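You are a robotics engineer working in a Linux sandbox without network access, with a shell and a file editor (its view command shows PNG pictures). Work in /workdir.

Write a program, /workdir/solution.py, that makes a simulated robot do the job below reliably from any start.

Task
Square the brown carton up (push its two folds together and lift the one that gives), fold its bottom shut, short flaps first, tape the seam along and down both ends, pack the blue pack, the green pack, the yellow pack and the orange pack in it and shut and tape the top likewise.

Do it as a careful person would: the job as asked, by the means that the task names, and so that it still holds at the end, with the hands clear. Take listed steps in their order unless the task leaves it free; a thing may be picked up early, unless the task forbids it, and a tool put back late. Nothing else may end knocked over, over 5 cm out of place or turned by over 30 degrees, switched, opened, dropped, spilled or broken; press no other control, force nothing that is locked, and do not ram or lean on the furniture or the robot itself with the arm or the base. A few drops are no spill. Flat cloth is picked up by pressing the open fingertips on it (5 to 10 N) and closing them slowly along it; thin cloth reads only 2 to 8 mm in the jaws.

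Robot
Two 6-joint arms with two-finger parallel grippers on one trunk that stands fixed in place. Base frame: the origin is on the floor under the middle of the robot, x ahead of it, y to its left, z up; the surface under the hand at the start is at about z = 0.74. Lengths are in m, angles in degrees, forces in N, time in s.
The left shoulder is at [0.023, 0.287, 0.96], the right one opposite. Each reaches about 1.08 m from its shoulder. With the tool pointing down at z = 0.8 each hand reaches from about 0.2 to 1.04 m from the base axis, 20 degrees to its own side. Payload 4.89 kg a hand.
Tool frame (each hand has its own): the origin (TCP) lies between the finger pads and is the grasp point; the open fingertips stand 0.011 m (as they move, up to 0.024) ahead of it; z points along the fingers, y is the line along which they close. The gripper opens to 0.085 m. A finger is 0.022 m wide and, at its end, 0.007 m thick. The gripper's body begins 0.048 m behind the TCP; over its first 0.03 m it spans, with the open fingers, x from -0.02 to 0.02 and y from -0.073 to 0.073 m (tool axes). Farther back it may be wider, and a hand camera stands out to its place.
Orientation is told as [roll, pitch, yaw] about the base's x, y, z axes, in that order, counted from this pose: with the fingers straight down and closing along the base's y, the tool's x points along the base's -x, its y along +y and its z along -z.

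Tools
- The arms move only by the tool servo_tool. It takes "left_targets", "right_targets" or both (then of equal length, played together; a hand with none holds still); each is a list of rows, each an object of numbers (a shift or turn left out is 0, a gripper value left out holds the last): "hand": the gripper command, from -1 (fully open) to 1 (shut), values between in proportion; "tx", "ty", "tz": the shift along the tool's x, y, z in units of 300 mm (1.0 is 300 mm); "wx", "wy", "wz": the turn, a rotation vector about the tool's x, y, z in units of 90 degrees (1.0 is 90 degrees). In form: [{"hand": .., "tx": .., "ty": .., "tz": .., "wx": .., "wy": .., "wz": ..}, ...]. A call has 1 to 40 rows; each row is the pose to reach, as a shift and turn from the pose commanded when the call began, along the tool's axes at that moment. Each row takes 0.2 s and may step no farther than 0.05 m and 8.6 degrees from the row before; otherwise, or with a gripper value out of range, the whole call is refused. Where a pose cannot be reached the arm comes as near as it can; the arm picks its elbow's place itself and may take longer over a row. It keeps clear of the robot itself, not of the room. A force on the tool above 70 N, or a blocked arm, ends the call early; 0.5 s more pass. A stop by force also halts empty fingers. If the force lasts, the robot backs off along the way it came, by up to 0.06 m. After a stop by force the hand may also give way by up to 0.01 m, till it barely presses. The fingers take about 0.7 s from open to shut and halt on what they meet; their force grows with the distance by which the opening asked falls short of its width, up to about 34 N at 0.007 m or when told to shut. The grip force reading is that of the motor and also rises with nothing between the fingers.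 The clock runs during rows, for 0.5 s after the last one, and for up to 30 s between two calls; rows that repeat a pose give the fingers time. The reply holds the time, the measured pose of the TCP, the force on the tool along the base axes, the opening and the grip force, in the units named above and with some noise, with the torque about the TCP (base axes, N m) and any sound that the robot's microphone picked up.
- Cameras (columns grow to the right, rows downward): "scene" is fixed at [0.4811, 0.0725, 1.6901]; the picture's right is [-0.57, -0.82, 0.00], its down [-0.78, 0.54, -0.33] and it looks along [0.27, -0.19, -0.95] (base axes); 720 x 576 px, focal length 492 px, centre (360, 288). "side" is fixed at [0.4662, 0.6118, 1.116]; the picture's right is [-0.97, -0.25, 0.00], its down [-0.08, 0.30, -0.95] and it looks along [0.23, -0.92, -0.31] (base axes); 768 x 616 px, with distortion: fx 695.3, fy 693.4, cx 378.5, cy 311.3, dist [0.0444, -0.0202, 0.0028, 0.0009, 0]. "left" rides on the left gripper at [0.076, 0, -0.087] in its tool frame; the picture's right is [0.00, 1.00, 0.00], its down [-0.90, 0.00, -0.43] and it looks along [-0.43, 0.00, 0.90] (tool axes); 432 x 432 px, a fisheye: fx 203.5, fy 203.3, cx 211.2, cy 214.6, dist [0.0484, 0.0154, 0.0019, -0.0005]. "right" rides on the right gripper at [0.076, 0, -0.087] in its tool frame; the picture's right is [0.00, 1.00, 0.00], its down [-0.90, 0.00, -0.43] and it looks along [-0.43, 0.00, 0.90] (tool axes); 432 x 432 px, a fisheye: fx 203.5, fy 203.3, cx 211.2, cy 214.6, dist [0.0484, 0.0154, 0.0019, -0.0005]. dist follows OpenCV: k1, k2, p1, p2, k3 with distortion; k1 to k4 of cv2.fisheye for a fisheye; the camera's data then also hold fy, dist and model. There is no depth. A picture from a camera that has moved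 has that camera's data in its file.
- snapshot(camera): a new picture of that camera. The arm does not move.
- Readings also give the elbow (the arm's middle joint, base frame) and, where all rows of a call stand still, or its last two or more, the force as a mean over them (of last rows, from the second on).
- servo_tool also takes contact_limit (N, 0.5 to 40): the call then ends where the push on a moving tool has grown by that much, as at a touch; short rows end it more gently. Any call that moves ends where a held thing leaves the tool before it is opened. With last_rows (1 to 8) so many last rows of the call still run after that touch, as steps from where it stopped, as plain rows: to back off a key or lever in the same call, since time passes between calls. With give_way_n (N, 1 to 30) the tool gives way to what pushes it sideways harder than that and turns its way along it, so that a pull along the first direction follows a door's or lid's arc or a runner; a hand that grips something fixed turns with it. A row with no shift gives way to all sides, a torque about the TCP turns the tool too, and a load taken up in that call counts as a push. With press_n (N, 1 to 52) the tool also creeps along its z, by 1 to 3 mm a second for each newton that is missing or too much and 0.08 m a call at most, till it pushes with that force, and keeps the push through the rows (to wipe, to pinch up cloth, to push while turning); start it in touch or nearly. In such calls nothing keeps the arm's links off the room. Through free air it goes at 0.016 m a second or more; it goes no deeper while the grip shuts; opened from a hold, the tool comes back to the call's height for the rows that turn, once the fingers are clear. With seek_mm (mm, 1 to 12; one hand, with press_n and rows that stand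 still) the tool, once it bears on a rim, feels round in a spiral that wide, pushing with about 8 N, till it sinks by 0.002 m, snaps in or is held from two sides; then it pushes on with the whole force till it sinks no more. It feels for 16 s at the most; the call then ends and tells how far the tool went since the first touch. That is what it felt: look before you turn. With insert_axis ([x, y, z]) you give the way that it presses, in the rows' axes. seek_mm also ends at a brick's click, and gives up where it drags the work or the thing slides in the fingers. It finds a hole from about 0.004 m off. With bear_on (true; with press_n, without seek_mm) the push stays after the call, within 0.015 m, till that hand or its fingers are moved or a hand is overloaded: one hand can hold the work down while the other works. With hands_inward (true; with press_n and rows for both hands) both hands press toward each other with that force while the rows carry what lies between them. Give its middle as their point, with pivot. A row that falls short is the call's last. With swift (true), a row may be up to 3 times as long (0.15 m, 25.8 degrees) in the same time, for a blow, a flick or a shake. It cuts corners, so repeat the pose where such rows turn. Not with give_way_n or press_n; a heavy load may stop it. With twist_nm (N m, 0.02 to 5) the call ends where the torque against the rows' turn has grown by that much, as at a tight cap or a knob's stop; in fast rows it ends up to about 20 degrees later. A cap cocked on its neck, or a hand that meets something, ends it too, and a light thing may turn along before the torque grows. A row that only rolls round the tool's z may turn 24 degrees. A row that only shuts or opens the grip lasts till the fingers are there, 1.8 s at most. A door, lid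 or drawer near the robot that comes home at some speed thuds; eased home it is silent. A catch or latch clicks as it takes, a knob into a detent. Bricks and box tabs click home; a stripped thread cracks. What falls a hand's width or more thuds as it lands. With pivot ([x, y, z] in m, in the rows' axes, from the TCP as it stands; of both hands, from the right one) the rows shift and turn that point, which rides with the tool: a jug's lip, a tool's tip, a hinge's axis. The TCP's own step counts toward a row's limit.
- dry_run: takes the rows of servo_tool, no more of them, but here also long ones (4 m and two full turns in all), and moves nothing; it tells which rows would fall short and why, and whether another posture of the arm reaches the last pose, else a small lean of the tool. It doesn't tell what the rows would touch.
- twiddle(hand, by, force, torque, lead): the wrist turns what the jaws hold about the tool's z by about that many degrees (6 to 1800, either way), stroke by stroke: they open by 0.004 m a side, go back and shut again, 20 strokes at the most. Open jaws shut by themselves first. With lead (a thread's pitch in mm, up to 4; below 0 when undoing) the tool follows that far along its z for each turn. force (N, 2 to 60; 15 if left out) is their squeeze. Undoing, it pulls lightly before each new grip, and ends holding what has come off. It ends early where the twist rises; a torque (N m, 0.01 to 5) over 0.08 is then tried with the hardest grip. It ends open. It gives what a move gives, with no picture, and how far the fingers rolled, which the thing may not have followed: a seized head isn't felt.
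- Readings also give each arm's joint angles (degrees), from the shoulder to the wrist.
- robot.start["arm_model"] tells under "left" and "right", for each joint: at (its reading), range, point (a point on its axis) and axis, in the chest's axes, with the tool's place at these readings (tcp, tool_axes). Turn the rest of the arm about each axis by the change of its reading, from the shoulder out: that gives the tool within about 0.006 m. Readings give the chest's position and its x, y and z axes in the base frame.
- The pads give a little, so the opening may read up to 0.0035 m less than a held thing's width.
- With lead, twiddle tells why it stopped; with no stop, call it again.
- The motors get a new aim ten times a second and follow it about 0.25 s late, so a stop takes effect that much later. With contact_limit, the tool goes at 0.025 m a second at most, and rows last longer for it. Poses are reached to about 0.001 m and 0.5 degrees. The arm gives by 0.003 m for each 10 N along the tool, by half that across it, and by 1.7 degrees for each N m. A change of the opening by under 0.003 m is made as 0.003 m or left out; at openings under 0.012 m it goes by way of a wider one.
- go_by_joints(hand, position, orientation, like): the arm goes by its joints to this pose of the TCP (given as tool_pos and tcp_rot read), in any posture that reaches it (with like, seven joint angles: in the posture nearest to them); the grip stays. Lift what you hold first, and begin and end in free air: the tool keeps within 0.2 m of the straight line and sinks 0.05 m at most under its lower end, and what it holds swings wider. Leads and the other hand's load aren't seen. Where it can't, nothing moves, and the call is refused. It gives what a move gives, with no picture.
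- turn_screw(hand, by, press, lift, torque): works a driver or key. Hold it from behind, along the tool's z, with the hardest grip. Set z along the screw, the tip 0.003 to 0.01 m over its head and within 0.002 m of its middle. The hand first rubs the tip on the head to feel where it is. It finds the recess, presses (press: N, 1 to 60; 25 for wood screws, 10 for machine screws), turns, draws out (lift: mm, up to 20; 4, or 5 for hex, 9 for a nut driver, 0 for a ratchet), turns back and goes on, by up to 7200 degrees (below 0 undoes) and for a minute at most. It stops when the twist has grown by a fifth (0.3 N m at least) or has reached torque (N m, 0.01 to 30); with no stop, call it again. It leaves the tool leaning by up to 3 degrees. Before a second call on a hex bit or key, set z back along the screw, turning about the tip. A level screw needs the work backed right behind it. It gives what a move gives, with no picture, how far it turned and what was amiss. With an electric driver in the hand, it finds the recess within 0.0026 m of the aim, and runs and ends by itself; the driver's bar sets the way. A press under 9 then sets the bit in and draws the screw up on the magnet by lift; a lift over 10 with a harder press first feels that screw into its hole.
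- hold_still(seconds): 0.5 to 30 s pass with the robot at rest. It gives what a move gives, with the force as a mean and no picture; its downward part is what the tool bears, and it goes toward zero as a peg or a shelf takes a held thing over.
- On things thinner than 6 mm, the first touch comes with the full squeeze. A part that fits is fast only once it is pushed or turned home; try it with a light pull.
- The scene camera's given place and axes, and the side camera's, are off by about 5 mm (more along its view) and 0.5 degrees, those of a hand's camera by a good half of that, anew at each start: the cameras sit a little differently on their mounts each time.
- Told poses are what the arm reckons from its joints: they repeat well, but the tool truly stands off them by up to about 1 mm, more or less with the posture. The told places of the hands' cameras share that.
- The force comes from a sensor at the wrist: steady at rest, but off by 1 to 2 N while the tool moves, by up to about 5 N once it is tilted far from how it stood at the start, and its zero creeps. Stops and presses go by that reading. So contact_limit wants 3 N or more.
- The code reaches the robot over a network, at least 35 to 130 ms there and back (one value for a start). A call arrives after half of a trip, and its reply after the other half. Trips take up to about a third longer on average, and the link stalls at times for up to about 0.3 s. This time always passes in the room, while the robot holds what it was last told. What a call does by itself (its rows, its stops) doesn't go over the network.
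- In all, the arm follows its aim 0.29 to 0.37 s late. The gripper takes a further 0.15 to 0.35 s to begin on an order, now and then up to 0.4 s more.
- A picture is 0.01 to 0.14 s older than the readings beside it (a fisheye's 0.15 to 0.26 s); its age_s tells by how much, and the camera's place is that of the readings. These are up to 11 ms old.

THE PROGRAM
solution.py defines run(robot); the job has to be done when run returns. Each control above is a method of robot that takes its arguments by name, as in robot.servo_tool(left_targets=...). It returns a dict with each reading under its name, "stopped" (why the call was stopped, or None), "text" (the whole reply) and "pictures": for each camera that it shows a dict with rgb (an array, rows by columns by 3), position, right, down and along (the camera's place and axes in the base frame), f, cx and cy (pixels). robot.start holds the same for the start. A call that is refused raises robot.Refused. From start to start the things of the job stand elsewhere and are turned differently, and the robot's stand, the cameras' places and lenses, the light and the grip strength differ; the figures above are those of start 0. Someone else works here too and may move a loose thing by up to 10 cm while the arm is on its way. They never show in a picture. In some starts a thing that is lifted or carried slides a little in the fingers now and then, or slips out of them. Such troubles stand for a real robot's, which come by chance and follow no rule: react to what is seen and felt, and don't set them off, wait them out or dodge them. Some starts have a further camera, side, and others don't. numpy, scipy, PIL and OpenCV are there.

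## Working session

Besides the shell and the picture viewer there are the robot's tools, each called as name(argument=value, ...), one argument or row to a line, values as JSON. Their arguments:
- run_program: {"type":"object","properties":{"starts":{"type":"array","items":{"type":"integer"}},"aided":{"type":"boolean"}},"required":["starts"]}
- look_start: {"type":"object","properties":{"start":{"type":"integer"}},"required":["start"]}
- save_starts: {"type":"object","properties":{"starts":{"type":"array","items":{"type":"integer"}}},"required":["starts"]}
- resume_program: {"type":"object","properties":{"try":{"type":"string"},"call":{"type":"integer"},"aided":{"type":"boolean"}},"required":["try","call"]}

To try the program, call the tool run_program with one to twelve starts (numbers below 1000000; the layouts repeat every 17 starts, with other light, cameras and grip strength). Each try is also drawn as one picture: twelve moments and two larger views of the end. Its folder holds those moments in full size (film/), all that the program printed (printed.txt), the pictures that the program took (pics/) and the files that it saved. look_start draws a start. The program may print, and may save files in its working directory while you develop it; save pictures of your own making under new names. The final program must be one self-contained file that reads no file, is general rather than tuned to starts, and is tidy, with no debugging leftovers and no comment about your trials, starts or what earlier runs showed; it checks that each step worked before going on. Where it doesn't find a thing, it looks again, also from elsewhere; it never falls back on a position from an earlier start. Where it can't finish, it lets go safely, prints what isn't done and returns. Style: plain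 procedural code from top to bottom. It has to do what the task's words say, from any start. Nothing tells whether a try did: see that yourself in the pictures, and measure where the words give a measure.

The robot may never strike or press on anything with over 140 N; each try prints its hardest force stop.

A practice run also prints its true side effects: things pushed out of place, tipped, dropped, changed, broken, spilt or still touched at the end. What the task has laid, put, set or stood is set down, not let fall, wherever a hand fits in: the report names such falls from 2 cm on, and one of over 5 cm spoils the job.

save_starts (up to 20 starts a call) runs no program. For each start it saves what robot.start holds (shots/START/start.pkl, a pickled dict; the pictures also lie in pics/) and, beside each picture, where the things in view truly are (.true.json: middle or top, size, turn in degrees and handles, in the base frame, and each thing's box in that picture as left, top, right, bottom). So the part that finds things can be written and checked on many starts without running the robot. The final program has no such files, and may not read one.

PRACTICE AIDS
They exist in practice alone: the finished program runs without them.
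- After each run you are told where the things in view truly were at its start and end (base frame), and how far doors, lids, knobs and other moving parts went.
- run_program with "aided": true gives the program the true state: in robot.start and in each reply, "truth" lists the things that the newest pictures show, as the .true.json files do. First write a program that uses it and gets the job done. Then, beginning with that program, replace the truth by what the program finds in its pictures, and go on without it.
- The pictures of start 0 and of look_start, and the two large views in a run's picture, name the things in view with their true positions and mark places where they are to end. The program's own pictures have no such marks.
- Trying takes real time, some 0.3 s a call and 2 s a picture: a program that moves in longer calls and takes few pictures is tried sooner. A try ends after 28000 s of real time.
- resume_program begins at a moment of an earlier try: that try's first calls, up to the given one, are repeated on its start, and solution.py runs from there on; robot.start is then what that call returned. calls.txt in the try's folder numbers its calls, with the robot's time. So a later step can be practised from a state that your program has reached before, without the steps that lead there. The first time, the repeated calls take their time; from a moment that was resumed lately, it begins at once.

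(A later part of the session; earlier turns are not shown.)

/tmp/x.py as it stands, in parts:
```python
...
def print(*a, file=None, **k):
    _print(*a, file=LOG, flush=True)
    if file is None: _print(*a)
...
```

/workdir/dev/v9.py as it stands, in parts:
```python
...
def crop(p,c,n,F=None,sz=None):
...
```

run_program(
  starts=[179,180,181,182,183,184,185,186,187,188,189,190],
)

```text
start 179: the program ran to its end; ended at 1004 s after 461 calls; force stops 0; side effects: none; picture: runs/096_start179/film.png
truly, at the start (base frame, m): brown carton middle [0.647, -0.168, 0.742], turned -80.0 degrees; blue pack middle [0.625, 0.077, 0.757], turned 120.0 degrees; brown carton inside top [0.605, -0.176, 0.818], turned -80.0 degrees; green pack middle [0.582, 0.184, 0.755], turned 174.0 degrees; yellow pack middle [0.744, 0.021, 0.753], turned 37.0 degrees; orange pack middle [0.813, 0.204, 0.754], turned 68.0 degrees; brown carton back wall middle [0.672, -0.316, 0.751], turned to 178.0 degrees (shut 90.0, open 0.0); brown carton back top flap middle [0.757, -0.301, 0.751], turned to 0.0 degrees (shut 90.0, open 0.0); brown carton right wall middle [0.678, -0.346, 0.744], turned to 2.0 degrees (shut 90.0, open 0.0); red tape gun middle [0.703, -0.503, 0.769], turned 27.0 degrees; brown carton right bottom flap middle [0.596, -0.36, 0.744], turned to -0.0 degrees (shut 90.0, open 0.0); brown carton back bottom flap middle [0.587, -0.331, 0.751], turned to 0.0 degrees (shut 90.0, open 0.0); brown carton front top flap middle [0.732, -0.153, 0.742], turned to 0.0 degrees (shut 90.0, open 0.0); brown carton left wall middle [0.641, -0.139, 0.748], turned to 2.0 degrees (shut 90.0, open 0.0); brown carton left top flap middle [0.723, -0.124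, 0.748], turned to 0.0 degrees (shut 90.0, open 0.0); brown carton front bottom flap middle [0.561, -0.183, 0.742], turned to 0.0 degrees (shut 90.0, open 0.0)
truly, at the end (base frame, m): brown carton middle [0.765, -0.123, 0.79], turned -45.0 degrees; blue pack middle [0.675, -0.14, 0.764], turned 135.0 degrees; brown carton inside top [0.71, -0.177, 0.748], turned -45.0 degrees; green pack middle [0.745, -0.215, 0.762], turned 135.0 degrees; yellow pack middle [0.748, -0.214, 0.79], turned 135.0 degrees; orange pack middle [0.676, -0.145, 0.795], turned -45.0 degrees
truly, parts that move: brown carton back wall turns from 90 (shut) to 0 (open) degrees: 178 at the start, 45 to 178 on the way, 91.7 at the end; brown carton back top flap turns from 90 (shut) to 0 (open) degrees: 0 at the start, 0 to 90.3 on the way, 90.1 at the end; brown carton right wall turns from 90 (shut) to 0 (open) degrees: 2 at the start, 2 to 135.1 on the way, 88.3 at the end; brown carton right bottom flap turns from 90 (shut) to 0 (open) degrees: -0 at the start, -0 to 92.1 on the way, 89.7 at the end; brown carton back bottom flap turns from 90 (shut) to 0 (open) degrees: 0 at the start, 0 to 90.4 on the way, 90 at the end; brown carton front top flap turns from 90 (shut) to 0 (open) degrees: 0 at the start, 0 to 90.4 on the way, 90.3 at the end; brown carton left wall turns from 90 (shut) to 0 (open) degrees: 2 at the start, 2 to 135.1 on the way, 88.3 at the end; brown carton left top flap turns from 90 (shut) to 0 (open) degrees: 0 at the start, 0 to 91.5 on the way, 90 at the end
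The carton is packed, shut and taped.

start 180: the program ran to its end; ended at 1096 s after 510 calls; force stops 0; side effects: none; picture: runs/096_start180/film.png
truly, at the start (base frame, m): brown carton middle [0.827, -0.314, 0.742], turned -66.0 degrees; blue pack middle [0.8, -0.103, 0.757], turned -9.0 degrees; brown carton inside top [0.788, -0.331, 0.818], turned -66.0 degrees; green pack middle [0.933, -0.106, 0.755], turned -156.0 degrees; yellow pack middle [0.885, 0.009, 0.753], turned 160.0 degrees; orange pack middle [0.776, -0.011, 0.754], turned 52.0 degrees; brown carton left bottom flap middle [0.739, -0.32, 0.748], turned to 0.0 degrees (shut 90.0, open 0.0); brown carton front bottom flap middle [0.748, -0.349, 0.742], turned to 0.0 degrees (shut 90.0, open 0.0); brown carton left wall middle [0.814, -0.286, 0.748], turned to 2.0 degrees (shut 90.0, open 0.0); brown carton back bottom flap middle [0.808, -0.486, 0.751], turned to 0.0 degrees (shut 90.0, open 0.0)
truly, at the end (base frame, m): brown carton middle [0.869, -0.255, 0.79], turned -46.0 degrees; blue pack middle [0.78, -0.275, 0.764], turned 134.0 degrees; brown carton inside top [0.814, -0.308, 0.748], turned -46.0 degrees; green pack middle [0.851, -0.344, 0.762], turned 134.0 degrees; yellow pack middle [0.849, -0.342, 0.79], turned 134.0 degrees; orange pack middle [0.781, -0.276, 0.795], turned 134.0 degrees
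truly, parts that move: brown carton left bottom flap turns from 90 (shut) to 0 (open) degrees: 0 at the start, 0 to 93.7 on the way, 89.7 at the end; brown carton front bottom flap turns from 90 (shut) to 0 (open) degrees: 0 at the start, 0 to 90.3 on the way, 90 at the end; brown carton left wall turns from 90 (shut) to 0 (open) degrees: 2 at the start, 2 to 135 on the way, 88.9 at the end; brown carton back bottom flap turns from 90 (shut) to 0 (open) degrees: 0 at the start, 0 to 90.4 on the way, 90 at the end; brown carton left top flap turns from 90 (shut) to 0 (open) degrees: 0 at the start, 0 to 90 on the way, 90 at the end; brown carton front top flap turns from 90 (shut) to 0 (open) degrees: 0 at the start, -0.1 to 90.3 on the way, 90.3 at the end; brown carton back wall turns from 90 (shut) to 0 (open) degrees: 178 at the start, 45 to 178 on the way, 91.1 at the end; brown carton right bottom flap turns from 90 (shut) to 0 (open) degrees: -0 at the start, -0 to 94.3 on the way, 89.7 at the end
Trying to pack the orange pack: the orange pack has slipped out of the fingers.
The carton is packed, shut and taped.

start 181: the program ran to its end; ended at 898 s after 435 calls; force stops 0; side effects: none; picture: runs/096_start181/film.png
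truly, at the start (base frame, m): brown carton middle [0.769, -0.21, 0.742], turned -101.0 degrees; blue pack middle [0.629, -0.029, 0.757], turned -148.0 degrees; brown carton inside top [0.728, -0.202, 0.818], turned -101.0 degrees; green pack middle [0.636, 0.111, 0.755], turned -91.0 degrees; yellow pack middle [0.835, 0.087, 0.753], turned -82.0 degrees; orange pack middle [0.77, -0.042, 0.754], turned -166.0 degrees; brown carton back bottom flap middle [0.656, -0.341, 0.751], turned to 0.0 degrees (shut 90.0, open 0.0); brown carton back wall middle [0.741, -0.357, 0.751], turned to 178.0 degrees (shut 90.0, open 0.0); brown carton right bottom flap middle [0.654, -0.372, 0.744], turned to -0.0 degrees (shut 90.0, open 0.0); brown carton right wall middle [0.735, -0.387, 0.744], turned to 2.0 degrees (shut 90.0, open 0.0); brown carton back top flap middle [0.826, -0.374, 0.751], turned to 0.0 degrees (shut 90.0, open 0.0); brown carton right top flap middle [0.816, -0.403, 0.744], turned to -0.0 degrees (shut 90.0, open 0.0); brown carton front bottom flap middle [0.684, -0.194, 0.742], turned to 0.0 degrees (shut 90.0, open 0.0); brown carton left bottom flap middle [0.694, -0.165, 0.748], turned to 0.0 degrees (shut 90.0, open 0.0); red tape gun middle [0.812, -0.602, 0.769], turned 8.0 degrees; brown carton left wall middle [0.775, -0.181, 0.748], turned to 2.0 degrees (shut 90.0, open 0.0)
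truly, at the end (base frame, m): brown carton middle [0.765, -0.186, 0.79], turned -46.0 degrees; blue pack middle [0.675, -0.205, 0.764], turned -45.0 degrees; brown carton inside top [0.71, -0.239, 0.748], turned -46.0 degrees; green pack middle [0.748, -0.281, 0.762], turned 135.0 degrees; yellow pack middle [0.748, -0.281, 0.79], turned 134.0 degrees; orange pack middle [0.674, -0.207, 0.795], turned -46.0 degrees
truly, parts that move: brown carton back bottom flap turns from 90 (shut) to 0 (open) degrees: 0 at the start, 0 to 90.5 on the way, 90 at the end; brown carton back wall turns from 90 (shut) to 0 (open) degrees: 178 at the start, 45 to 178 on the way, 91.2 at the end; brown carton right bottom flap turns from 90 (shut) to 0 (open) degrees: -0 at the start, -0 to 93.5 on the way, 89.7 at the end; brown carton right wall turns from 90 (shut) to 0 (open) degrees: 2 at the start, 2 to 135.1 on the way, 88.8 at the end; brown carton back top flap turns from 90 (shut) to 0 (open) degrees: 0 at the start, -1.2 to 90.3 on the way, 90.1 at the end; brown carton right top flap turns from 90 (shut) to 0 (open) degrees: -0 at the start, -0 to 91.9 on the way, 89.9 at the end; brown carton front bottom flap turns from 90 (shut) to 0 (open) degrees: 0 at the start, 0 to 90.3 on the way, 90 at the end; brown carton left bottom flap turns from 90 (shut) to 0 (open) degrees: 0 at the start, 0 to 93.7 on the way, 89.7 at the end
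The carton is packed, shut and taped.

start 182: the program ran to its end; ended at 1173 s after 545 calls; force stops 0; side effects: none; picture: runs/096_start182/film.png
truly, at the start (base frame, m): brown carton middle [0.741, -0.242, 0.742], turned -88.0 degrees; blue pack middle [0.645, -0.05, 0.757], turned 126.0 degrees; brown carton inside top [0.699, -0.243, 0.818], turned -88.0 degrees; green pack middle [0.749, -0.062, 0.755], turned 92.0 degrees; yellow pack middle [0.87, -0.078, 0.753], turned -127.0 degrees; orange pack middle [0.8, 0.068, 0.754], turned -160.0 degrees; brown carton back bottom flap middle [0.66, -0.394, 0.751], turned to 0.0 degrees (shut 90.0, open 0.0); brown carton right bottom flap middle [0.664, -0.424, 0.744], turned to -0.0 degrees (shut 90.0, open 0.0); brown carton back wall middle [0.746, -0.391, 0.751], turned to 178.0 degrees (shut 90.0, open 0.0); brown carton right wall middle [0.747, -0.422, 0.744], turned to 2.0 degrees (shut 90.0, open 0.0); brown carton front bottom flap middle [0.654, -0.245, 0.742], turned to 0.0 degrees (shut 90.0, open 0.0); brown carton left bottom flap middle [0.657, -0.214, 0.748], turned to 0.0 degrees (shut 90.0, open 0.0); brown carton right top flap middle [0.829, -0.419, 0.744], turned to -0.0 degrees (shut 90.0, open 0.0); brown carton back top flap middle [0.832, -0.389, 0.751], turned to 0.0 degrees (shut 90.0, open 0.0); red tape gun middle [0.77, -0.635, 0.769], turned -7.0 degrees; brown carton left wall middle [0.74, -0.212, 0.748], turned to 2.0 degrees (shut 90.0, open 0.0)
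truly, at the end (base frame, m): brown carton middle [0.763, -0.215, 0.79], turned -46.0 degrees; blue pack middle [0.676, -0.237, 0.764], turned -46.0 degrees; brown carton inside top [0.708, -0.268, 0.748], turned -46.0 degrees; green pack middle [0.744, -0.305, 0.762], turned 135.0 degrees; yellow pack middle [0.745, -0.308, 0.79], turned 134.0 degrees; orange pack middle [0.675, -0.235, 0.795], turned -46.0 degrees; brown carton back top flap middle [0.684, -0.3, 0.838], turned to 90.0 degrees (shut 90.0, open 0.0); brown carton back wall middle [0.657, -0.326, 0.79], turned to 92.5 degrees (shut 90.0, open 0.0)
truly, parts that move: brown carton back bottom flap turns from 90 (shut) to 0 (open) degrees: 0 at the start, 0 to 90.4 on the way, 90 at the end; brown carton right bottom flap turns from 90 (shut) to 0 (open) degrees: -0 at the start, -0 to 94.7 on the way, 89.7 at the end; brown carton back wall turns from 90 (shut) to 0 (open) degrees: 178 at the start, 45 to 178 on the way, 92.5 at the end; brown carton right wall turns from 90 (shut) to 0 (open) degrees: 2 at the start, 2 to 135 on the way, 87.5 at the end; brown carton front bottom flap turns from 90 (shut) to 0 (open) degrees: 0 at the start, 0 to 90.3 on the way, 90 at the end; brown carton left bottom flap turns from 90 (shut) to 0 (open) degrees: 0 at the start, 0 to 94.5 on the way, 89.7 at the end; brown carton right top flap turns from 90 (shut) to 0 (open) degrees: -0 at the start, -0 to 92.5 on the way, 89.9 at the end; brown carton back top flap turns from 90 (shut) to 0 (open) degrees: 0 at the start, -0.3 to 90.3 on the way, 90 at the end
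Trying to square the carton up: the carton has not bent past square.
Trying to square the carton up: the carton has not bent past square.
Picking the tape gun up: the tape gun has slipped out of the fingers.
The carton is packed, shut and taped.

start 183: the program ran to its end; ended at 949 s after 442 calls; force stops 0; side effects: none; picture: runs/096_start183/film.png
truly, at the start (base frame, m): brown carton middle [0.726, -0.105, 0.742], turned -90.0 degrees; blue pack middle [0.626, 0.149, 0.757], turned -49.0 degrees; brown carton inside top [0.684, -0.105, 0.818], turned -90.0 degrees; green pack middle [0.889, 0.072, 0.755], turned -158.0 degrees; yellow pack middle [0.805, 0.134, 0.753], turned 123.0 degrees; orange pack middle [0.726, 0.104, 0.754], turned 85.0 degrees; brown carton back bottom flap middle [0.64, -0.255, 0.751], turned to 0.0 degrees (shut 90.0, open 0.0); brown carton right bottom flap middle [0.644, -0.285, 0.744], turned to -0.0 degrees (shut 90.0, open 0.0); brown carton back wall middle [0.726, -0.255, 0.751], turned to 178.0 degrees (shut 90.0, open 0.0); brown carton front bottom flap middle [0.64, -0.105, 0.742], turned to 0.0 degrees (shut 90.0, open 0.0); brown carton right wall middle [0.726, -0.285, 0.744], turned to 2.0 degrees (shut 90.0, open 0.0); brown carton left bottom flap middle [0.644, -0.075, 0.748], turned to 0.0 degrees (shut 90.0, open 0.0); brown carton left wall middle [0.726, -0.075, 0.748], turned to 2.0 degrees (shut 90.0, open 0.0); brown carton back top flap middle [0.812, -0.255, 0.751], turned to 0.0 degrees (shut 90.0, open 0.0); brown carton right top flap middle [0.808, -0.285, 0.744], turned to -0.0 degrees (shut 90.0, open 0.0); brown carton front top flap middle [0.812, -0.105, 0.742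], turned to 0.0 degrees (shut 90.0, open 0.0)
truly, at the end (base frame, m): brown carton middle [0.765, -0.059, 0.79], turned -46.0 degrees; blue pack middle [0.677, -0.08, 0.764], turned 134.0 degrees; brown carton inside top [0.711, -0.113, 0.748], turned -46.0 degrees; green pack middle [0.747, -0.15, 0.762], turned 135.0 degrees; yellow pack middle [0.748, -0.15, 0.79], turned 134.0 degrees; orange pack middle [0.679, -0.08, 0.795], turned -46.0 degrees
truly, parts that move: brown carton back bottom flap turns from 90 (shut) to 0 (open) degrees: 0 at the start, 0 to 90.5 on the way, 90 at the end; brown carton right bottom flap turns from 90 (shut) to 0 (open) degrees: -0 at the start, -0 to 93.7 on the way, 89.7 at the end; brown carton back wall turns from 90 (shut) to 0 (open) degrees: 178 at the start, 45 to 178 on the way, 91.6 at the end; brown carton front bottom flap turns from 90 (shut) to 0 (open) degrees: 0 at the start, 0 to 90.3 on the way, 90 at the end; brown carton right wall turns from 90 (shut) to 0 (open) degrees: 2 at the start, 2 to 135.1 on the way, 88.4 at the end; brown carton left bottom flap turns from 90 (shut) to 0 (open) degrees: 0 at the start, 0 to 93.1 on the way, 89.7 at the end; brown carton left wall turns from 90 (shut) to 0 (open) degrees: 2 at the start, 2 to 135.1 on the way, 88.4 at the end; brown carton back top flap turns from 90 (shut) to 0 (open) degrees: 0 at the start, -0.6 to 90.3 on the way, 90.1 at the end
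Trying to pack the blue pack: the blue pack has slipped out of the fingers.
The carton is packed, shut and taped.

start 184: the program ran to its end; ended at 952 s after 441 calls; force stops 0; side effects: none; picture: runs/096_start184/film.png
truly, at the start (base frame, m): brown carton middle [0.733, -0.145, 0.742], turned -71.0 degrees; blue pack middle [0.748, 0.202, 0.757], turned -4.0 degrees; brown carton inside top [0.693, -0.158, 0.818], turned -71.0 degrees; green pack middle [0.728, 0.121, 0.755], turned -163.0 degrees; yellow pack middle [0.925, 0.141, 0.753], turned 13.0 degrees; orange pack middle [0.645, 0.196, 0.754], turned -100.0 degrees; brown carton back bottom flap middle [0.7, -0.315, 0.751], turned to 0.0 degrees (shut 90.0, open 0.0); brown carton front bottom flap middle [0.652, -0.173, 0.742], turned to 0.0 degrees (shut 90.0, open 0.0); brown carton right bottom flap middle [0.714, -0.342, 0.744], turned to -0.0 degrees (shut 90.0, open 0.0); brown carton left bottom flap middle [0.646, -0.143, 0.748], turned to 0.0 degrees (shut 90.0, open 0.0); brown carton back wall middle [0.782, -0.287, 0.751], turned to 178.0 degrees (shut 90.0, open 0.0); brown carton right wall middle [0.792, -0.315, 0.744], turned to 2.0 degrees (shut 90.0, open 0.0); brown carton left wall middle [0.724, -0.116, 0.748], turned to 2.0 degrees (shut 90.0, open 0.0); brown carton back top flap middle [0.863, -0.259, 0.751], turned to 0.0 degrees (shut 90.0, open 0.0); brown carton front top flap middle [0.815, -0.117, 0.742], turned to 0.0 degrees (shut 90.0, open 0.0); brown carton right top flap middle [0.87, -0.288, 0.744], turned to -0.0 degrees (shut 90.0, open 0.0)
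truly, at the end (base frame, m): brown carton middle [0.774, -0.046, 0.79], turned -46.0 degrees; blue pack middle [0.684, -0.063, 0.764], turned 132.0 degrees; brown carton inside top [0.719, -0.1, 0.748], turned -46.0 degrees; green pack middle [0.754, -0.135, 0.762], turned 133.0 degrees; yellow pack middle [0.752, -0.136, 0.79], turned -47.0 degrees; orange pack middle [0.685, -0.062, 0.795], turned 133.0 degrees
truly, parts that move: brown carton back bottom flap turns from 90 (shut) to 0 (open) degrees: 0 at the start, 0 to 90.4 on the way, 90 at the end; brown carton front bottom flap turns from 90 (shut) to 0 (open) degrees: 0 at the start, 0 to 90.3 on the way, 90 at the end; brown carton right bottom flap turns from 90 (shut) to 0 (open) degrees: -0 at the start, -0 to 92.5 on the way, 89.7 at the end; brown carton left bottom flap turns from 90 (shut) to 0 (open) degrees: 0 at the start, 0 to 92.5 on the way, 89.7 at the end; brown carton back wall turns from 90 (shut) to 0 (open) degrees: 178 at the start, 45 to 178 on the way, 91 at the end; brown carton right wall turns from 90 (shut) to 0 (open) degrees: 2 at the start, 2 to 135.1 on the way, 89 at the end; brown carton left wall turns from 90 (shut) to 0 (open) degrees: 2 at the start, 2 to 135.1 on the way, 89 at the end; brown carton back top flap turns from 90 (shut) to 0 (open) degrees: 0 at the start, -0.1 to 90.3 on the way, 90 at the end
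Trying to pack the blue pack: the fingers have come down on the blue pack.
The carton is packed, shut and taped.

start 185: the program ran to its end; ended at 911 s after 441 calls; force stops 0; side effects: none; picture: runs/096_start185/film.png
truly, at the start (base frame, m): brown carton middle [0.818, -0.166, 0.742], turned -67.0 degrees; blue pack middle [0.779, 0.026, 0.757], turned 110.0 degrees; brown carton inside top [0.78, -0.182, 0.818], turned -67.0 degrees; green pack middle [0.67, 0.143, 0.755], turned -121.0 degrees; yellow pack middle [0.682, -0.021, 0.753], turned -111.0 degrees; orange pack middle [0.838, 0.146, 0.754], turned 162.0 degrees; brown carton back bottom flap middle [0.796, -0.337, 0.751], turned to 0.0 degrees (shut 90.0, open 0.0); brown carton right bottom flap middle [0.812, -0.363, 0.744], turned to -0.0 degrees (shut 90.0, open 0.0); brown carton front bottom flap middle [0.739, -0.199, 0.742], turned to 0.0 degrees (shut 90.0, open 0.0); brown carton back wall middle [0.876, -0.304, 0.751], turned to 178.0 degrees (shut 90.0, open 0.0); brown carton left bottom flap middle [0.731, -0.169, 0.748], turned to 0.0 degrees (shut 90.0, open 0.0); brown carton right wall middle [0.888, -0.332, 0.744], turned to 2.0 degrees (shut 90.0, open 0.0); red tape gun middle [0.83, -0.553, 0.769], turned 21.0 degrees; brown carton left wall middle [0.807, -0.138, 0.748], turned to 2.0 degrees (shut 90.0, open 0.0); brown carton back top flap middle [0.956, -0.271, 0.751], turned to 0.0 degrees (shut 90.0, open 0.0); brown carton right top flap middle [0.964, -0.3, 0.744], turned to -0.0 degrees (shut 90.0, open 0.0)
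truly, at the end (base frame, m): brown carton middle [0.773, -0.184, 0.79], turned -46.0 degrees; blue pack middle [0.687, -0.205, 0.764], turned 136.0 degrees; brown carton inside top [0.718, -0.237, 0.748], turned -46.0 degrees; green pack middle [0.759, -0.274, 0.762], turned 136.0 degrees; yellow pack middle [0.757, -0.275, 0.79], turned -45.0 degrees; orange pack middle [0.687, -0.205, 0.795], turned -45.0 degrees
truly, parts that move: brown carton back bottom flap turns from 90 (shut) to 0 (open) degrees: 0 at the start, -0.9 to 90.4 on the way, 90 at the end; brown carton right bottom flap turns from 90 (shut) to 0 (open) degrees: -0 at the start, -0 to 93.6 on the way, 89.7 at the end; brown carton front bottom flap turns from 90 (shut) to 0 (open) degrees: 0 at the start, -1.5 to 90.3 on the way, 90 at the end; brown carton back wall turns from 90 (shut) to 0 (open) degrees: 178 at the start, 45 to 178 on the way, 92.5 at the end; brown carton left bottom flap turns from 90 (shut) to 0 (open) degrees: 0 at the start, 0 to 93.8 on the way, 89.7 at the end; brown carton right wall turns from 90 (shut) to 0 (open) degrees: 2 at the start, 2 to 135.1 on the way, 87.5 at the end; brown carton left wall turns from 90 (shut) to 0 (open) degrees: 2 at the start, 2 to 135.1 on the way, 87.5 at the end; brown carton back top flap turns from 90 (shut) to 0 (open) degrees: 0 at the start, -1.2 to 90.3 on the way, 90.1 at the end
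The carton is packed, shut and taped.

start 186: the program ran to its end; ended at 937 s after 441 calls; force stops 0; side effects: none; picture: runs/096_start186/film.png
truly, at the start (base frame, m): brown carton middle [0.785, -0.122, 0.742], turned -69.0 degrees; blue pack middle [0.665, 0.065, 0.757], turned -115.0 degrees; brown carton inside top [0.745, -0.137, 0.818], turned -69.0 degrees; green pack middle [0.795, 0.107, 0.755], turned -18.0 degrees; yellow pack middle [0.938, 0.098, 0.753], turned 48.0 degrees; orange pack middle [0.743, 0.206, 0.754], turned 43.0 degrees; brown carton back bottom flap middle [0.758, -0.293, 0.751], turned to 0.0 degrees (shut 90.0, open 0.0); brown carton right bottom flap middle [0.772, -0.32, 0.744], turned to -0.0 degrees (shut 90.0, open 0.0); brown carton front bottom flap middle [0.704, -0.153, 0.742], turned to 0.0 degrees (shut 90.0, open 0.0); brown carton left bottom flap middle [0.697, -0.124, 0.748], turned to 0.0 degrees (shut 90.0, open 0.0); brown carton back wall middle [0.838, -0.262, 0.751], turned to 178.0 degrees (shut 90.0, open 0.0); brown carton right wall middle [0.849, -0.29, 0.744], turned to 2.0 degrees (shut 90.0, open 0.0); brown carton left wall middle [0.774, -0.094, 0.748], turned to 2.0 degrees (shut 90.0, open 0.0); brown carton back top flap middle [0.919, -0.231, 0.751], turned to 0.0 degrees (shut 90.0, open 0.0); brown carton right top flap middle [0.926, -0.26, 0.744], turned to -0.0 degrees (shut 90.0, open 0.0)
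truly, at the end (base frame, m): brown carton middle [0.771, -0.105, 0.79], turned -45.0 degrees; blue pack middle [0.681, -0.125, 0.764], turned 135.0 degrees; brown carton inside top [0.716, -0.159, 0.748], turned -45.0 degrees; green pack middle [0.751, -0.199, 0.762], turned -45.0 degrees; yellow pack middle [0.751, -0.2, 0.79], turned -45.0 degrees; orange pack middle [0.68, -0.125, 0.795], turned 135.0 degrees
truly, parts that move: brown carton back bottom flap turns from 90 (shut) to 0 (open) degrees: 0 at the start, 0 to 90.4 on the way, 90 at the end; brown carton right bottom flap turns from 90 (shut) to 0 (open) degrees: -0 at the start, -0 to 93.7 on the way, 89.7 at the end; brown carton front bottom flap turns from 90 (shut) to 0 (open) degrees: 0 at the start, 0 to 90.3 on the way, 90 at the end; brown carton left bottom flap turns from 90 (shut) to 0 (open) degrees: 0 at the start, 0 to 93 on the way, 89.7 at the end; brown carton back wall turns from 90 (shut) to 0 (open) degrees: 178 at the start, 45 to 178 on the way, 91.4 at the end; brown carton right wall turns from 90 (shut) to 0 (open) degrees: 2 at the start, 2 to 135.1 on the way, 88.6 at the end; brown carton left wall turns from 90 (shut) to 0 (open) degrees: 2 at the start, 2 to 135.1 on the way, 88.6 at the end; brown carton back top flap turns from 90 (shut) to 0 (open) degrees: 0 at the start, -1.6 to 90.3 on the way, 90 at the end
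The carton is packed, shut and taped.

start 187: the program ran to its end; ended at 904 s after 432 calls; force stops 0; side effects: none; picture: runs/096_start187/film.png
truly, at the start (base frame, m): blue pack middle [0.623, 0.027, 0.757], turned -38.0 degrees; brown carton inside top [0.741, -0.217, 0.818], turned -101.0 degrees; green pack middle [0.771, -0.018, 0.755], turned 150.0 degrees; yellow pack middle [0.85, 0.106, 0.753], turned -177.0 degrees; orange pack middle [0.859, 0.014, 0.754], turned 99.0 degrees; brown carton back bottom flap middle [0.67, -0.356, 0.751], turned to 0.0 degrees (shut 90.0, open 0.0); brown carton right bottom flap middle [0.668, -0.386, 0.744], turned to -0.0 degrees (shut 90.0, open 0.0); brown carton back wall middle [0.755, -0.372, 0.751], turned to 178.0 degrees (shut 90.0, open 0.0); brown carton right wall middle [0.749, -0.401, 0.744], turned to 2.0 degrees (shut 90.0, open 0.0); brown carton front bottom flap middle [0.698, -0.208, 0.742], turned to 0.0 degrees (shut 90.0, open 0.0); brown carton left bottom flap middle [0.707, -0.179, 0.748], turned to 0.0 degrees (shut 90.0, open 0.0); brown carton right top flap middle [0.83, -0.417, 0.744], turned to -0.0 degrees (shut 90.0, open 0.0); brown carton back top flap middle [0.839, -0.388, 0.751], turned to 0.0 degrees (shut 90.0, open 0.0); red tape gun middle [0.768, -0.574, 0.769], turned 5.0 degrees; brown carton left wall middle [0.788, -0.195, 0.748], turned to 2.0 degrees (shut 90.0, open 0.0); brown carton front top flap middle [0.867, -0.24, 0.742], turned to 0.0 degrees (shut 90.0, open 0.0)
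truly, at the end (base frame, m): brown carton middle [0.764, -0.149, 0.79], turned -45.0 degrees; blue pack middle [0.677, -0.169, 0.764], turned 133.0 degrees; brown carton inside top [0.709, -0.203, 0.748], turned -45.0 degrees; green pack middle [0.746, -0.243, 0.762], turned -47.0 degrees; yellow pack middle [0.747, -0.243, 0.79], turned 134.0 degrees; orange pack middle [0.677, -0.169, 0.795], turned 133.0 degrees
truly, parts that move: brown carton back bottom flap turns from 90 (shut) to 0 (open) degrees: 0 at the start, 0 to 90.4 on the way, 90 at the end; brown carton right bottom flap turns from 90 (shut) to 0 (open) degrees: -0 at the start, -0 to 93.3 on the way, 89.7 at the end; brown carton back wall turns from 90 (shut) to 0 (open) degrees: 178 at the start, 45 to 178 on the way, 92.1 at the end; brown carton right wall turns from 90 (shut) to 0 (open) degrees: 2 at the start, 2 to 135.1 on the way, 87.9 at the end; brown carton front bottom flap turns from 90 (shut) to 0 (open) degrees: 0 at the start, 0 to 90.3 on the way, 90 at the end; brown carton left bottom flap turns from 90 (shut) to 0 (open) degrees: 0 at the start, 0 to 93.1 on the way, 89.7 at the end; brown carton right top flap turns from 90 (shut) to 0 (open) degrees: -0 at the start, -0 to 92.4 on the way, 89.9 at the end; brown carton back top flap turns from 90 (shut) to 0 (open) degrees: 0 at the start, -1.2 to 90.3 on the way, 90 at the end
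The carton is packed, shut and taped.

start 188: the program ran to its end; ended at 1027 s after 472 calls; force stops 0; side effects: none; picture: runs/096_start188/film.png
truly, at the start (base frame, m): brown carton middle [0.769, -0.147, 0.742], turned -72.0 degrees; blue pack middle [0.76, 0.042, 0.757], turned -166.0 degrees; brown carton inside top [0.729, -0.16, 0.818], turned -72.0 degrees; green pack middle [0.863, 0.034, 0.755], turned 162.0 degrees; yellow pack middle [0.898, 0.149, 0.753], turned 161.0 degrees; orange pack middle [0.761, 0.16, 0.754], turned 49.0 degrees; brown carton back bottom flap middle [0.735, -0.316, 0.751], turned to 0.0 degrees (shut 90.0, open 0.0); brown carton right bottom flap middle [0.748, -0.343, 0.744], turned to -0.0 degrees (shut 90.0, open 0.0); brown carton back wall middle [0.816, -0.289, 0.751], turned to 178.0 degrees (shut 90.0, open 0.0); brown carton front bottom flap middle [0.687, -0.174, 0.742], turned to 0.0 degrees (shut 90.0, open 0.0); brown carton right wall middle [0.826, -0.318, 0.744], turned to 2.0 degrees (shut 90.0, open 0.0); brown carton left bottom flap middle [0.681, -0.144, 0.748], turned to 0.0 degrees (shut 90.0, open 0.0); brown carton left wall middle [0.76, -0.118, 0.748], turned to 2.0 degrees (shut 90.0, open 0.0); brown carton back top flap middle [0.898, -0.262, 0.751], turned to 0.0 degrees (shut 90.0, open 0.0); brown carton right top flap middle [0.904, -0.291, 0.744], turned to -0.0 degrees (shut 90.0, open 0.0); red tape gun middle [0.865, -0.531, 0.769], turned 2.0 degrees
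truly, at the end (base frame, m): brown carton middle [0.822, -0.138, 0.79], turned -46.0 degrees; blue pack middle [0.732, -0.158, 0.764], turned -46.0 degrees; brown carton inside top [0.767, -0.191, 0.748], turned -46.0 degrees; green pack middle [0.804, -0.231, 0.762], turned 135.0 degrees; yellow pack middle [0.805, -0.229, 0.79], turned 135.0 degrees; orange pack middle [0.732, -0.158, 0.795], turned 135.0 degrees
truly, parts that move: brown carton back bottom flap turns from 90 (shut) to 0 (open) degrees: 0 at the start, 0 to 90.4 on the way, 90 at the end; brown carton right bottom flap turns from 90 (shut) to 0 (open) degrees: -0 at the start, -0 to 95.6 on the way, 89.7 at the end; brown carton back wall turns from 90 (shut) to 0 (open) degrees: 178 at the start, 45 to 178 on the way, 92 at the end; brown carton front bottom flap turns from 90 (shut) to 0 (open) degrees: 0 at the start, 0 to 90.3 on the way, 90 at the end; brown carton right wall turns from 90 (shut) to 0 (open) degrees: 2 at the start, 2 to 135.1 on the way, 88 at the end; brown carton left bottom flap turns from 90 (shut) to 0 (open) degrees: 0 at the start, 0 to 93.5 on the way, 89.7 at the end; brown carton left wall turns from 90 (shut) to 0 (open) degrees: 2 at the start, 2 to 135.1 on the way, 88 at the end; brown carton back top flap turns from 90 (shut) to 0 (open) degrees: 0 at the start, -0.7 to 90.3 on the way, 90.1 at the end
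Trying to pack the blue pack: a pose is out of reach.
The carton is packed, shut and taped.

start 189: the program ran to its end; ended at 1143 s after 539 calls; force stops 0; side effects: none; picture: runs/096_start189/film.png
truly, at the start (base frame, m): blue pack middle [0.656, 0.085, 0.757], turned -68.0 degrees; brown carton inside top [0.789, -0.075, 0.818], turned -109.0 degrees; green pack middle [0.884, 0.115, 0.755], turned -31.0 degrees; yellow pack middle [0.748, 0.169, 0.753], turned 111.0 degrees; orange pack middle [0.655, 0.175, 0.754], turned 11.0 degrees; brown carton back bottom flap middle [0.697, -0.201, 0.751], turned to 0.0 degrees (shut 90.0, open 0.0); brown carton right bottom flap middle [0.691, -0.231, 0.744], turned to -0.0 degrees (shut 90.0, open 0.0); brown carton right wall middle [0.768, -0.259, 0.744], turned to 2.0 degrees (shut 90.0, open 0.0); brown carton back wall middle [0.778, -0.23, 0.751], turned to 178.0 degrees (shut 90.0, open 0.0); brown carton front bottom flap middle [0.747, -0.06, 0.742], turned to 0.0 degrees (shut 90.0, open 0.0); brown carton left bottom flap middle [0.761, -0.033, 0.748], turned to 0.0 degrees (shut 90.0, open 0.0); red tape gun middle [0.778, -0.44, 0.769], turned 32.0 degrees; brown carton right top flap middle [0.846, -0.286, 0.744], turned to -0.0 degrees (shut 90.0, open 0.0); brown carton back top flap middle [0.86, -0.259, 0.751], turned to 0.0 degrees (shut 90.0, open 0.0); brown carton left wall middle [0.838, -0.06, 0.748], turned to 2.0 degrees (shut 90.0, open 0.0)
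truly, at the end (base frame, m): brown carton middle [0.765, -0.084, 0.79], turned -45.0 degrees; blue pack middle [0.679, -0.106, 0.764], turned 135.0 degrees; brown carton inside top [0.71, -0.138, 0.748], turned -45.0 degrees; green pack middle [0.75, -0.178, 0.762], turned -45.0 degrees; yellow pack middle [0.749, -0.177, 0.79], turned 136.0 degrees; orange pack middle [0.678, -0.106, 0.795], turned -45.0 degrees
truly, parts that move: brown carton back bottom flap turns from 90 (shut) to 0 (open) degrees: 0 at the start, 0 to 90.5 on the way, 90 at the end; brown carton right bottom flap turns from 90 (shut) to 0 (open) degrees: -0 at the start, -0 to 95.1 on the way, 89.7 at the end; brown carton right wall turns from 90 (shut) to 0 (open) degrees: 2 at the start, 2 to 135.1 on the way, 88.2 at the end; brown carton back wall turns from 90 (shut) to 0 (open) degrees: 178 at the start, 45 to 178 on the way, 91.8 at the end; brown carton front bottom flap turns from 90 (shut) to 0 (open) degrees: 0 at the start, 0 to 90.3 on the way, 90 at the end; brown carton left bottom flap turns from 90 (shut) to 0 (open) degrees: 0 at the start, 0 to 94.2 on the way, 89.7 at the end; brown carton right top flap turns from 90 (shut) to 0 (open) degrees: -0 at the start, -0 to 93.3 on the way, 89.9 at the end; brown carton back top flap turns from 90 (shut) to 0 (open) degrees: 0 at the start, -0.8 to 90.3 on the way, 90 at the end
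Trying to shut and tape its bottom: the tape gun has slipped out of the fingers.
Trying to put the tape gun back: the tape gun has slipped out of the fingers.
The carton is packed, shut and taped.

start 190: the program ran to its end; ended at 909 s after 425 calls; force stops 0; side effects: none; picture: runs/096_start190/film.png
truly, at the start (base frame, m): brown carton middle [0.714, -0.076, 0.742], turned -88.0 degrees; blue pack middle [0.682, 0.174, 0.757], turned -83.0 degrees; brown carton inside top [0.672, -0.077, 0.818], turned -88.0 degrees; green pack middle [0.806, 0.1, 0.755], turned 136.0 degrees; yellow pack middle [0.885, 0.236, 0.753], turned -180.0 degrees; orange pack middle [0.774, 0.201, 0.754], turned 86.0 degrees; brown carton back bottom flap middle [0.633, -0.229, 0.751], turned to 0.0 degrees (shut 90.0, open 0.0); brown carton right bottom flap middle [0.638, -0.259, 0.744], turned to -0.0 degrees (shut 90.0, open 0.0); brown carton back wall middle [0.72, -0.226, 0.751], turned to 178.0 degrees (shut 90.0, open 0.0); brown carton right wall middle [0.721, -0.256, 0.744], turned to 2.0 degrees (shut 90.0, open 0.0); brown carton front bottom flap middle [0.628, -0.079, 0.742], turned to 0.0 degrees (shut 90.0, open 0.0); brown carton back top flap middle [0.806, -0.222, 0.751], turned to 0.0 degrees (shut 90.0, open 0.0); brown carton right top flap middle [0.803, -0.253, 0.744], turned to -0.0 degrees (shut 90.0, open 0.0); brown carton left bottom flap middle [0.631, -0.049, 0.748], turned to 0.0 degrees (shut 90.0, open 0.0); brown carton left wall middle [0.713, -0.046, 0.748], turned to 2.0 degrees (shut 90.0, open 0.0); brown carton front top flap middle [0.801, -0.073, 0.742], turned to 0.0 degrees (shut 90.0, open 0.0)
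truly, at the end (base frame, m): brown carton middle [0.777, -0.044, 0.79], turned -45.0 degrees; blue pack middle [0.693, -0.068, 0.764], turned 136.0 degrees; brown carton inside top [0.723, -0.098, 0.748], turned -45.0 degrees; green pack middle [0.763, -0.137, 0.762], turned 136.0 degrees; yellow pack middle [0.764, -0.137, 0.79], turned 136.0 degrees; orange pack middle [0.693, -0.068, 0.795], turned -44.0 degrees
truly, parts that move: brown carton back bottom flap turns from 90 (shut) to 0 (open) degrees: 0 at the start, 0 to 90.5 on the way, 90 at the end; brown carton right bottom flap turns from 90 (shut) to 0 (open) degrees: -0 at the start, -0 to 95.2 on the way, 89.7 at the end; brown carton back wall turns from 90 (shut) to 0 (open) degrees: 178 at the start, 45 to 178 on the way, 92 at the end; brown carton right wall turns from 90 (shut) to 0 (open) degrees: 2 at the start, 2 to 135.1 on the way, 88 at the end; brown carton front bottom flap turns from 90 (shut) to 0 (open) degrees: 0 at the start, 0 to 90.3 on the way, 90 at the end; brown carton back top flap turns from 90 (shut) to 0 (open) degrees: 0 at the start, -1.3 to 90.3 on the way, 90.1 at the end; brown carton right top flap turns from 90 (shut) to 0 (open) degrees: -0 at the start, -0 to 92.7 on the way, 90 at the end; brown carton left bottom flap turns from 90 (shut) to 0 (open) degrees: 0 at the start, 0 to 94.2 on the way, 89.7 at the end
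The carton is packed, shut and taped.
```

```bash
cd /workdir; cat dev/ends2.py; python3 dev/ends2.py 096; python3 -c "
from PIL import Image
a=Image.open('/tmp/a.png'); print(a.size); w,h=a.size
a.crop((0,0,w,h//2)).save('/tmp/a1.png'); a.crop((0,h//2,w,h)).save('/tmp/a2.png')"
```

```text
"""ends2.py RUNPREFIX : the four tape-check pictures of each start (final builds), one row a start -> /tmp/a.png"""
import sys,glob,cv2,numpy as np
rows=[]
for d in sorted(sum((glob.glob('/workdir/runs/%s*'%a) for a in sys.argv[1:]),[])):
    P=[f for f in glob.glob(d+'/pics/*.png') if not f.split('/')[-1].startswith('000')]
    P.sort(key=lambda f:int(f.split('/')[-1].split('_')[0]))
    L=[i for i,f in enumerate(P) if 'left' in f and i>20 and all('right' in g for g in P[i-18:i])]
    if not L: continue
    F=[P[i+k] for i in (L[0],L[-1]) for k in (-1,0)]
    ims=[cv2.imread(f)[70:330,70:370] for f in F]
    r=np.hstack(ims).copy(); cv2.putText(r,d.split('/')[-1],(4,16),0,.55,(0,255,0),2); rows.append(r); print(d,[f.split('/')[-1] for f in F])
cv2.imwrite('/tmp/a.png',np.vstack(rows))
/workdir/runs/096_start179 ['220_right.png', '223_left.png', '510_right.png', '513_left.png']
/workdir/runs/096_start180 ['241_right.png', '245_left.png', '560_right.png', '564_left.png']
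/workdir/runs/096_start181 ['222_right.png', '225_left.png', '483_right.png', '486_left.png']
/workdir/runs/096_start182 ['284_right.png', '288_left.png', '598_right.png', '601_left.png']
/workdir/runs/096_start183 ['215_right.png', '218_left.png', '490_right.png', '493_left.png']
/workdir/runs/096_start184 ['208_right.png', '212_left.png', '488_right.png', '491_left.png']
/workdir/runs/096_start185 ['207_right.png', '210_left.png', '488_right.png', '491_left.png']
/workdir/runs/096_start186 ['206_right.png', '210_left.png', '489_right.png', '492_left.png']
/workdir/runs/096_start187 ['211_right.png', '215_left.png', '478_right.png', '482_left.png']
/workdir/runs/096_start188 ['222_right.png', '225_left.png', '523_right.png', '526_left.png']
/workdir/runs/096_start189 ['326_right.png', '329_left.png', '590_right.png', '593_left.png']
/workdir/runs/096_start190 ['205_right.png', '209_left.png', '472_right.png', '475_left.png']
(1200, 3120)
```

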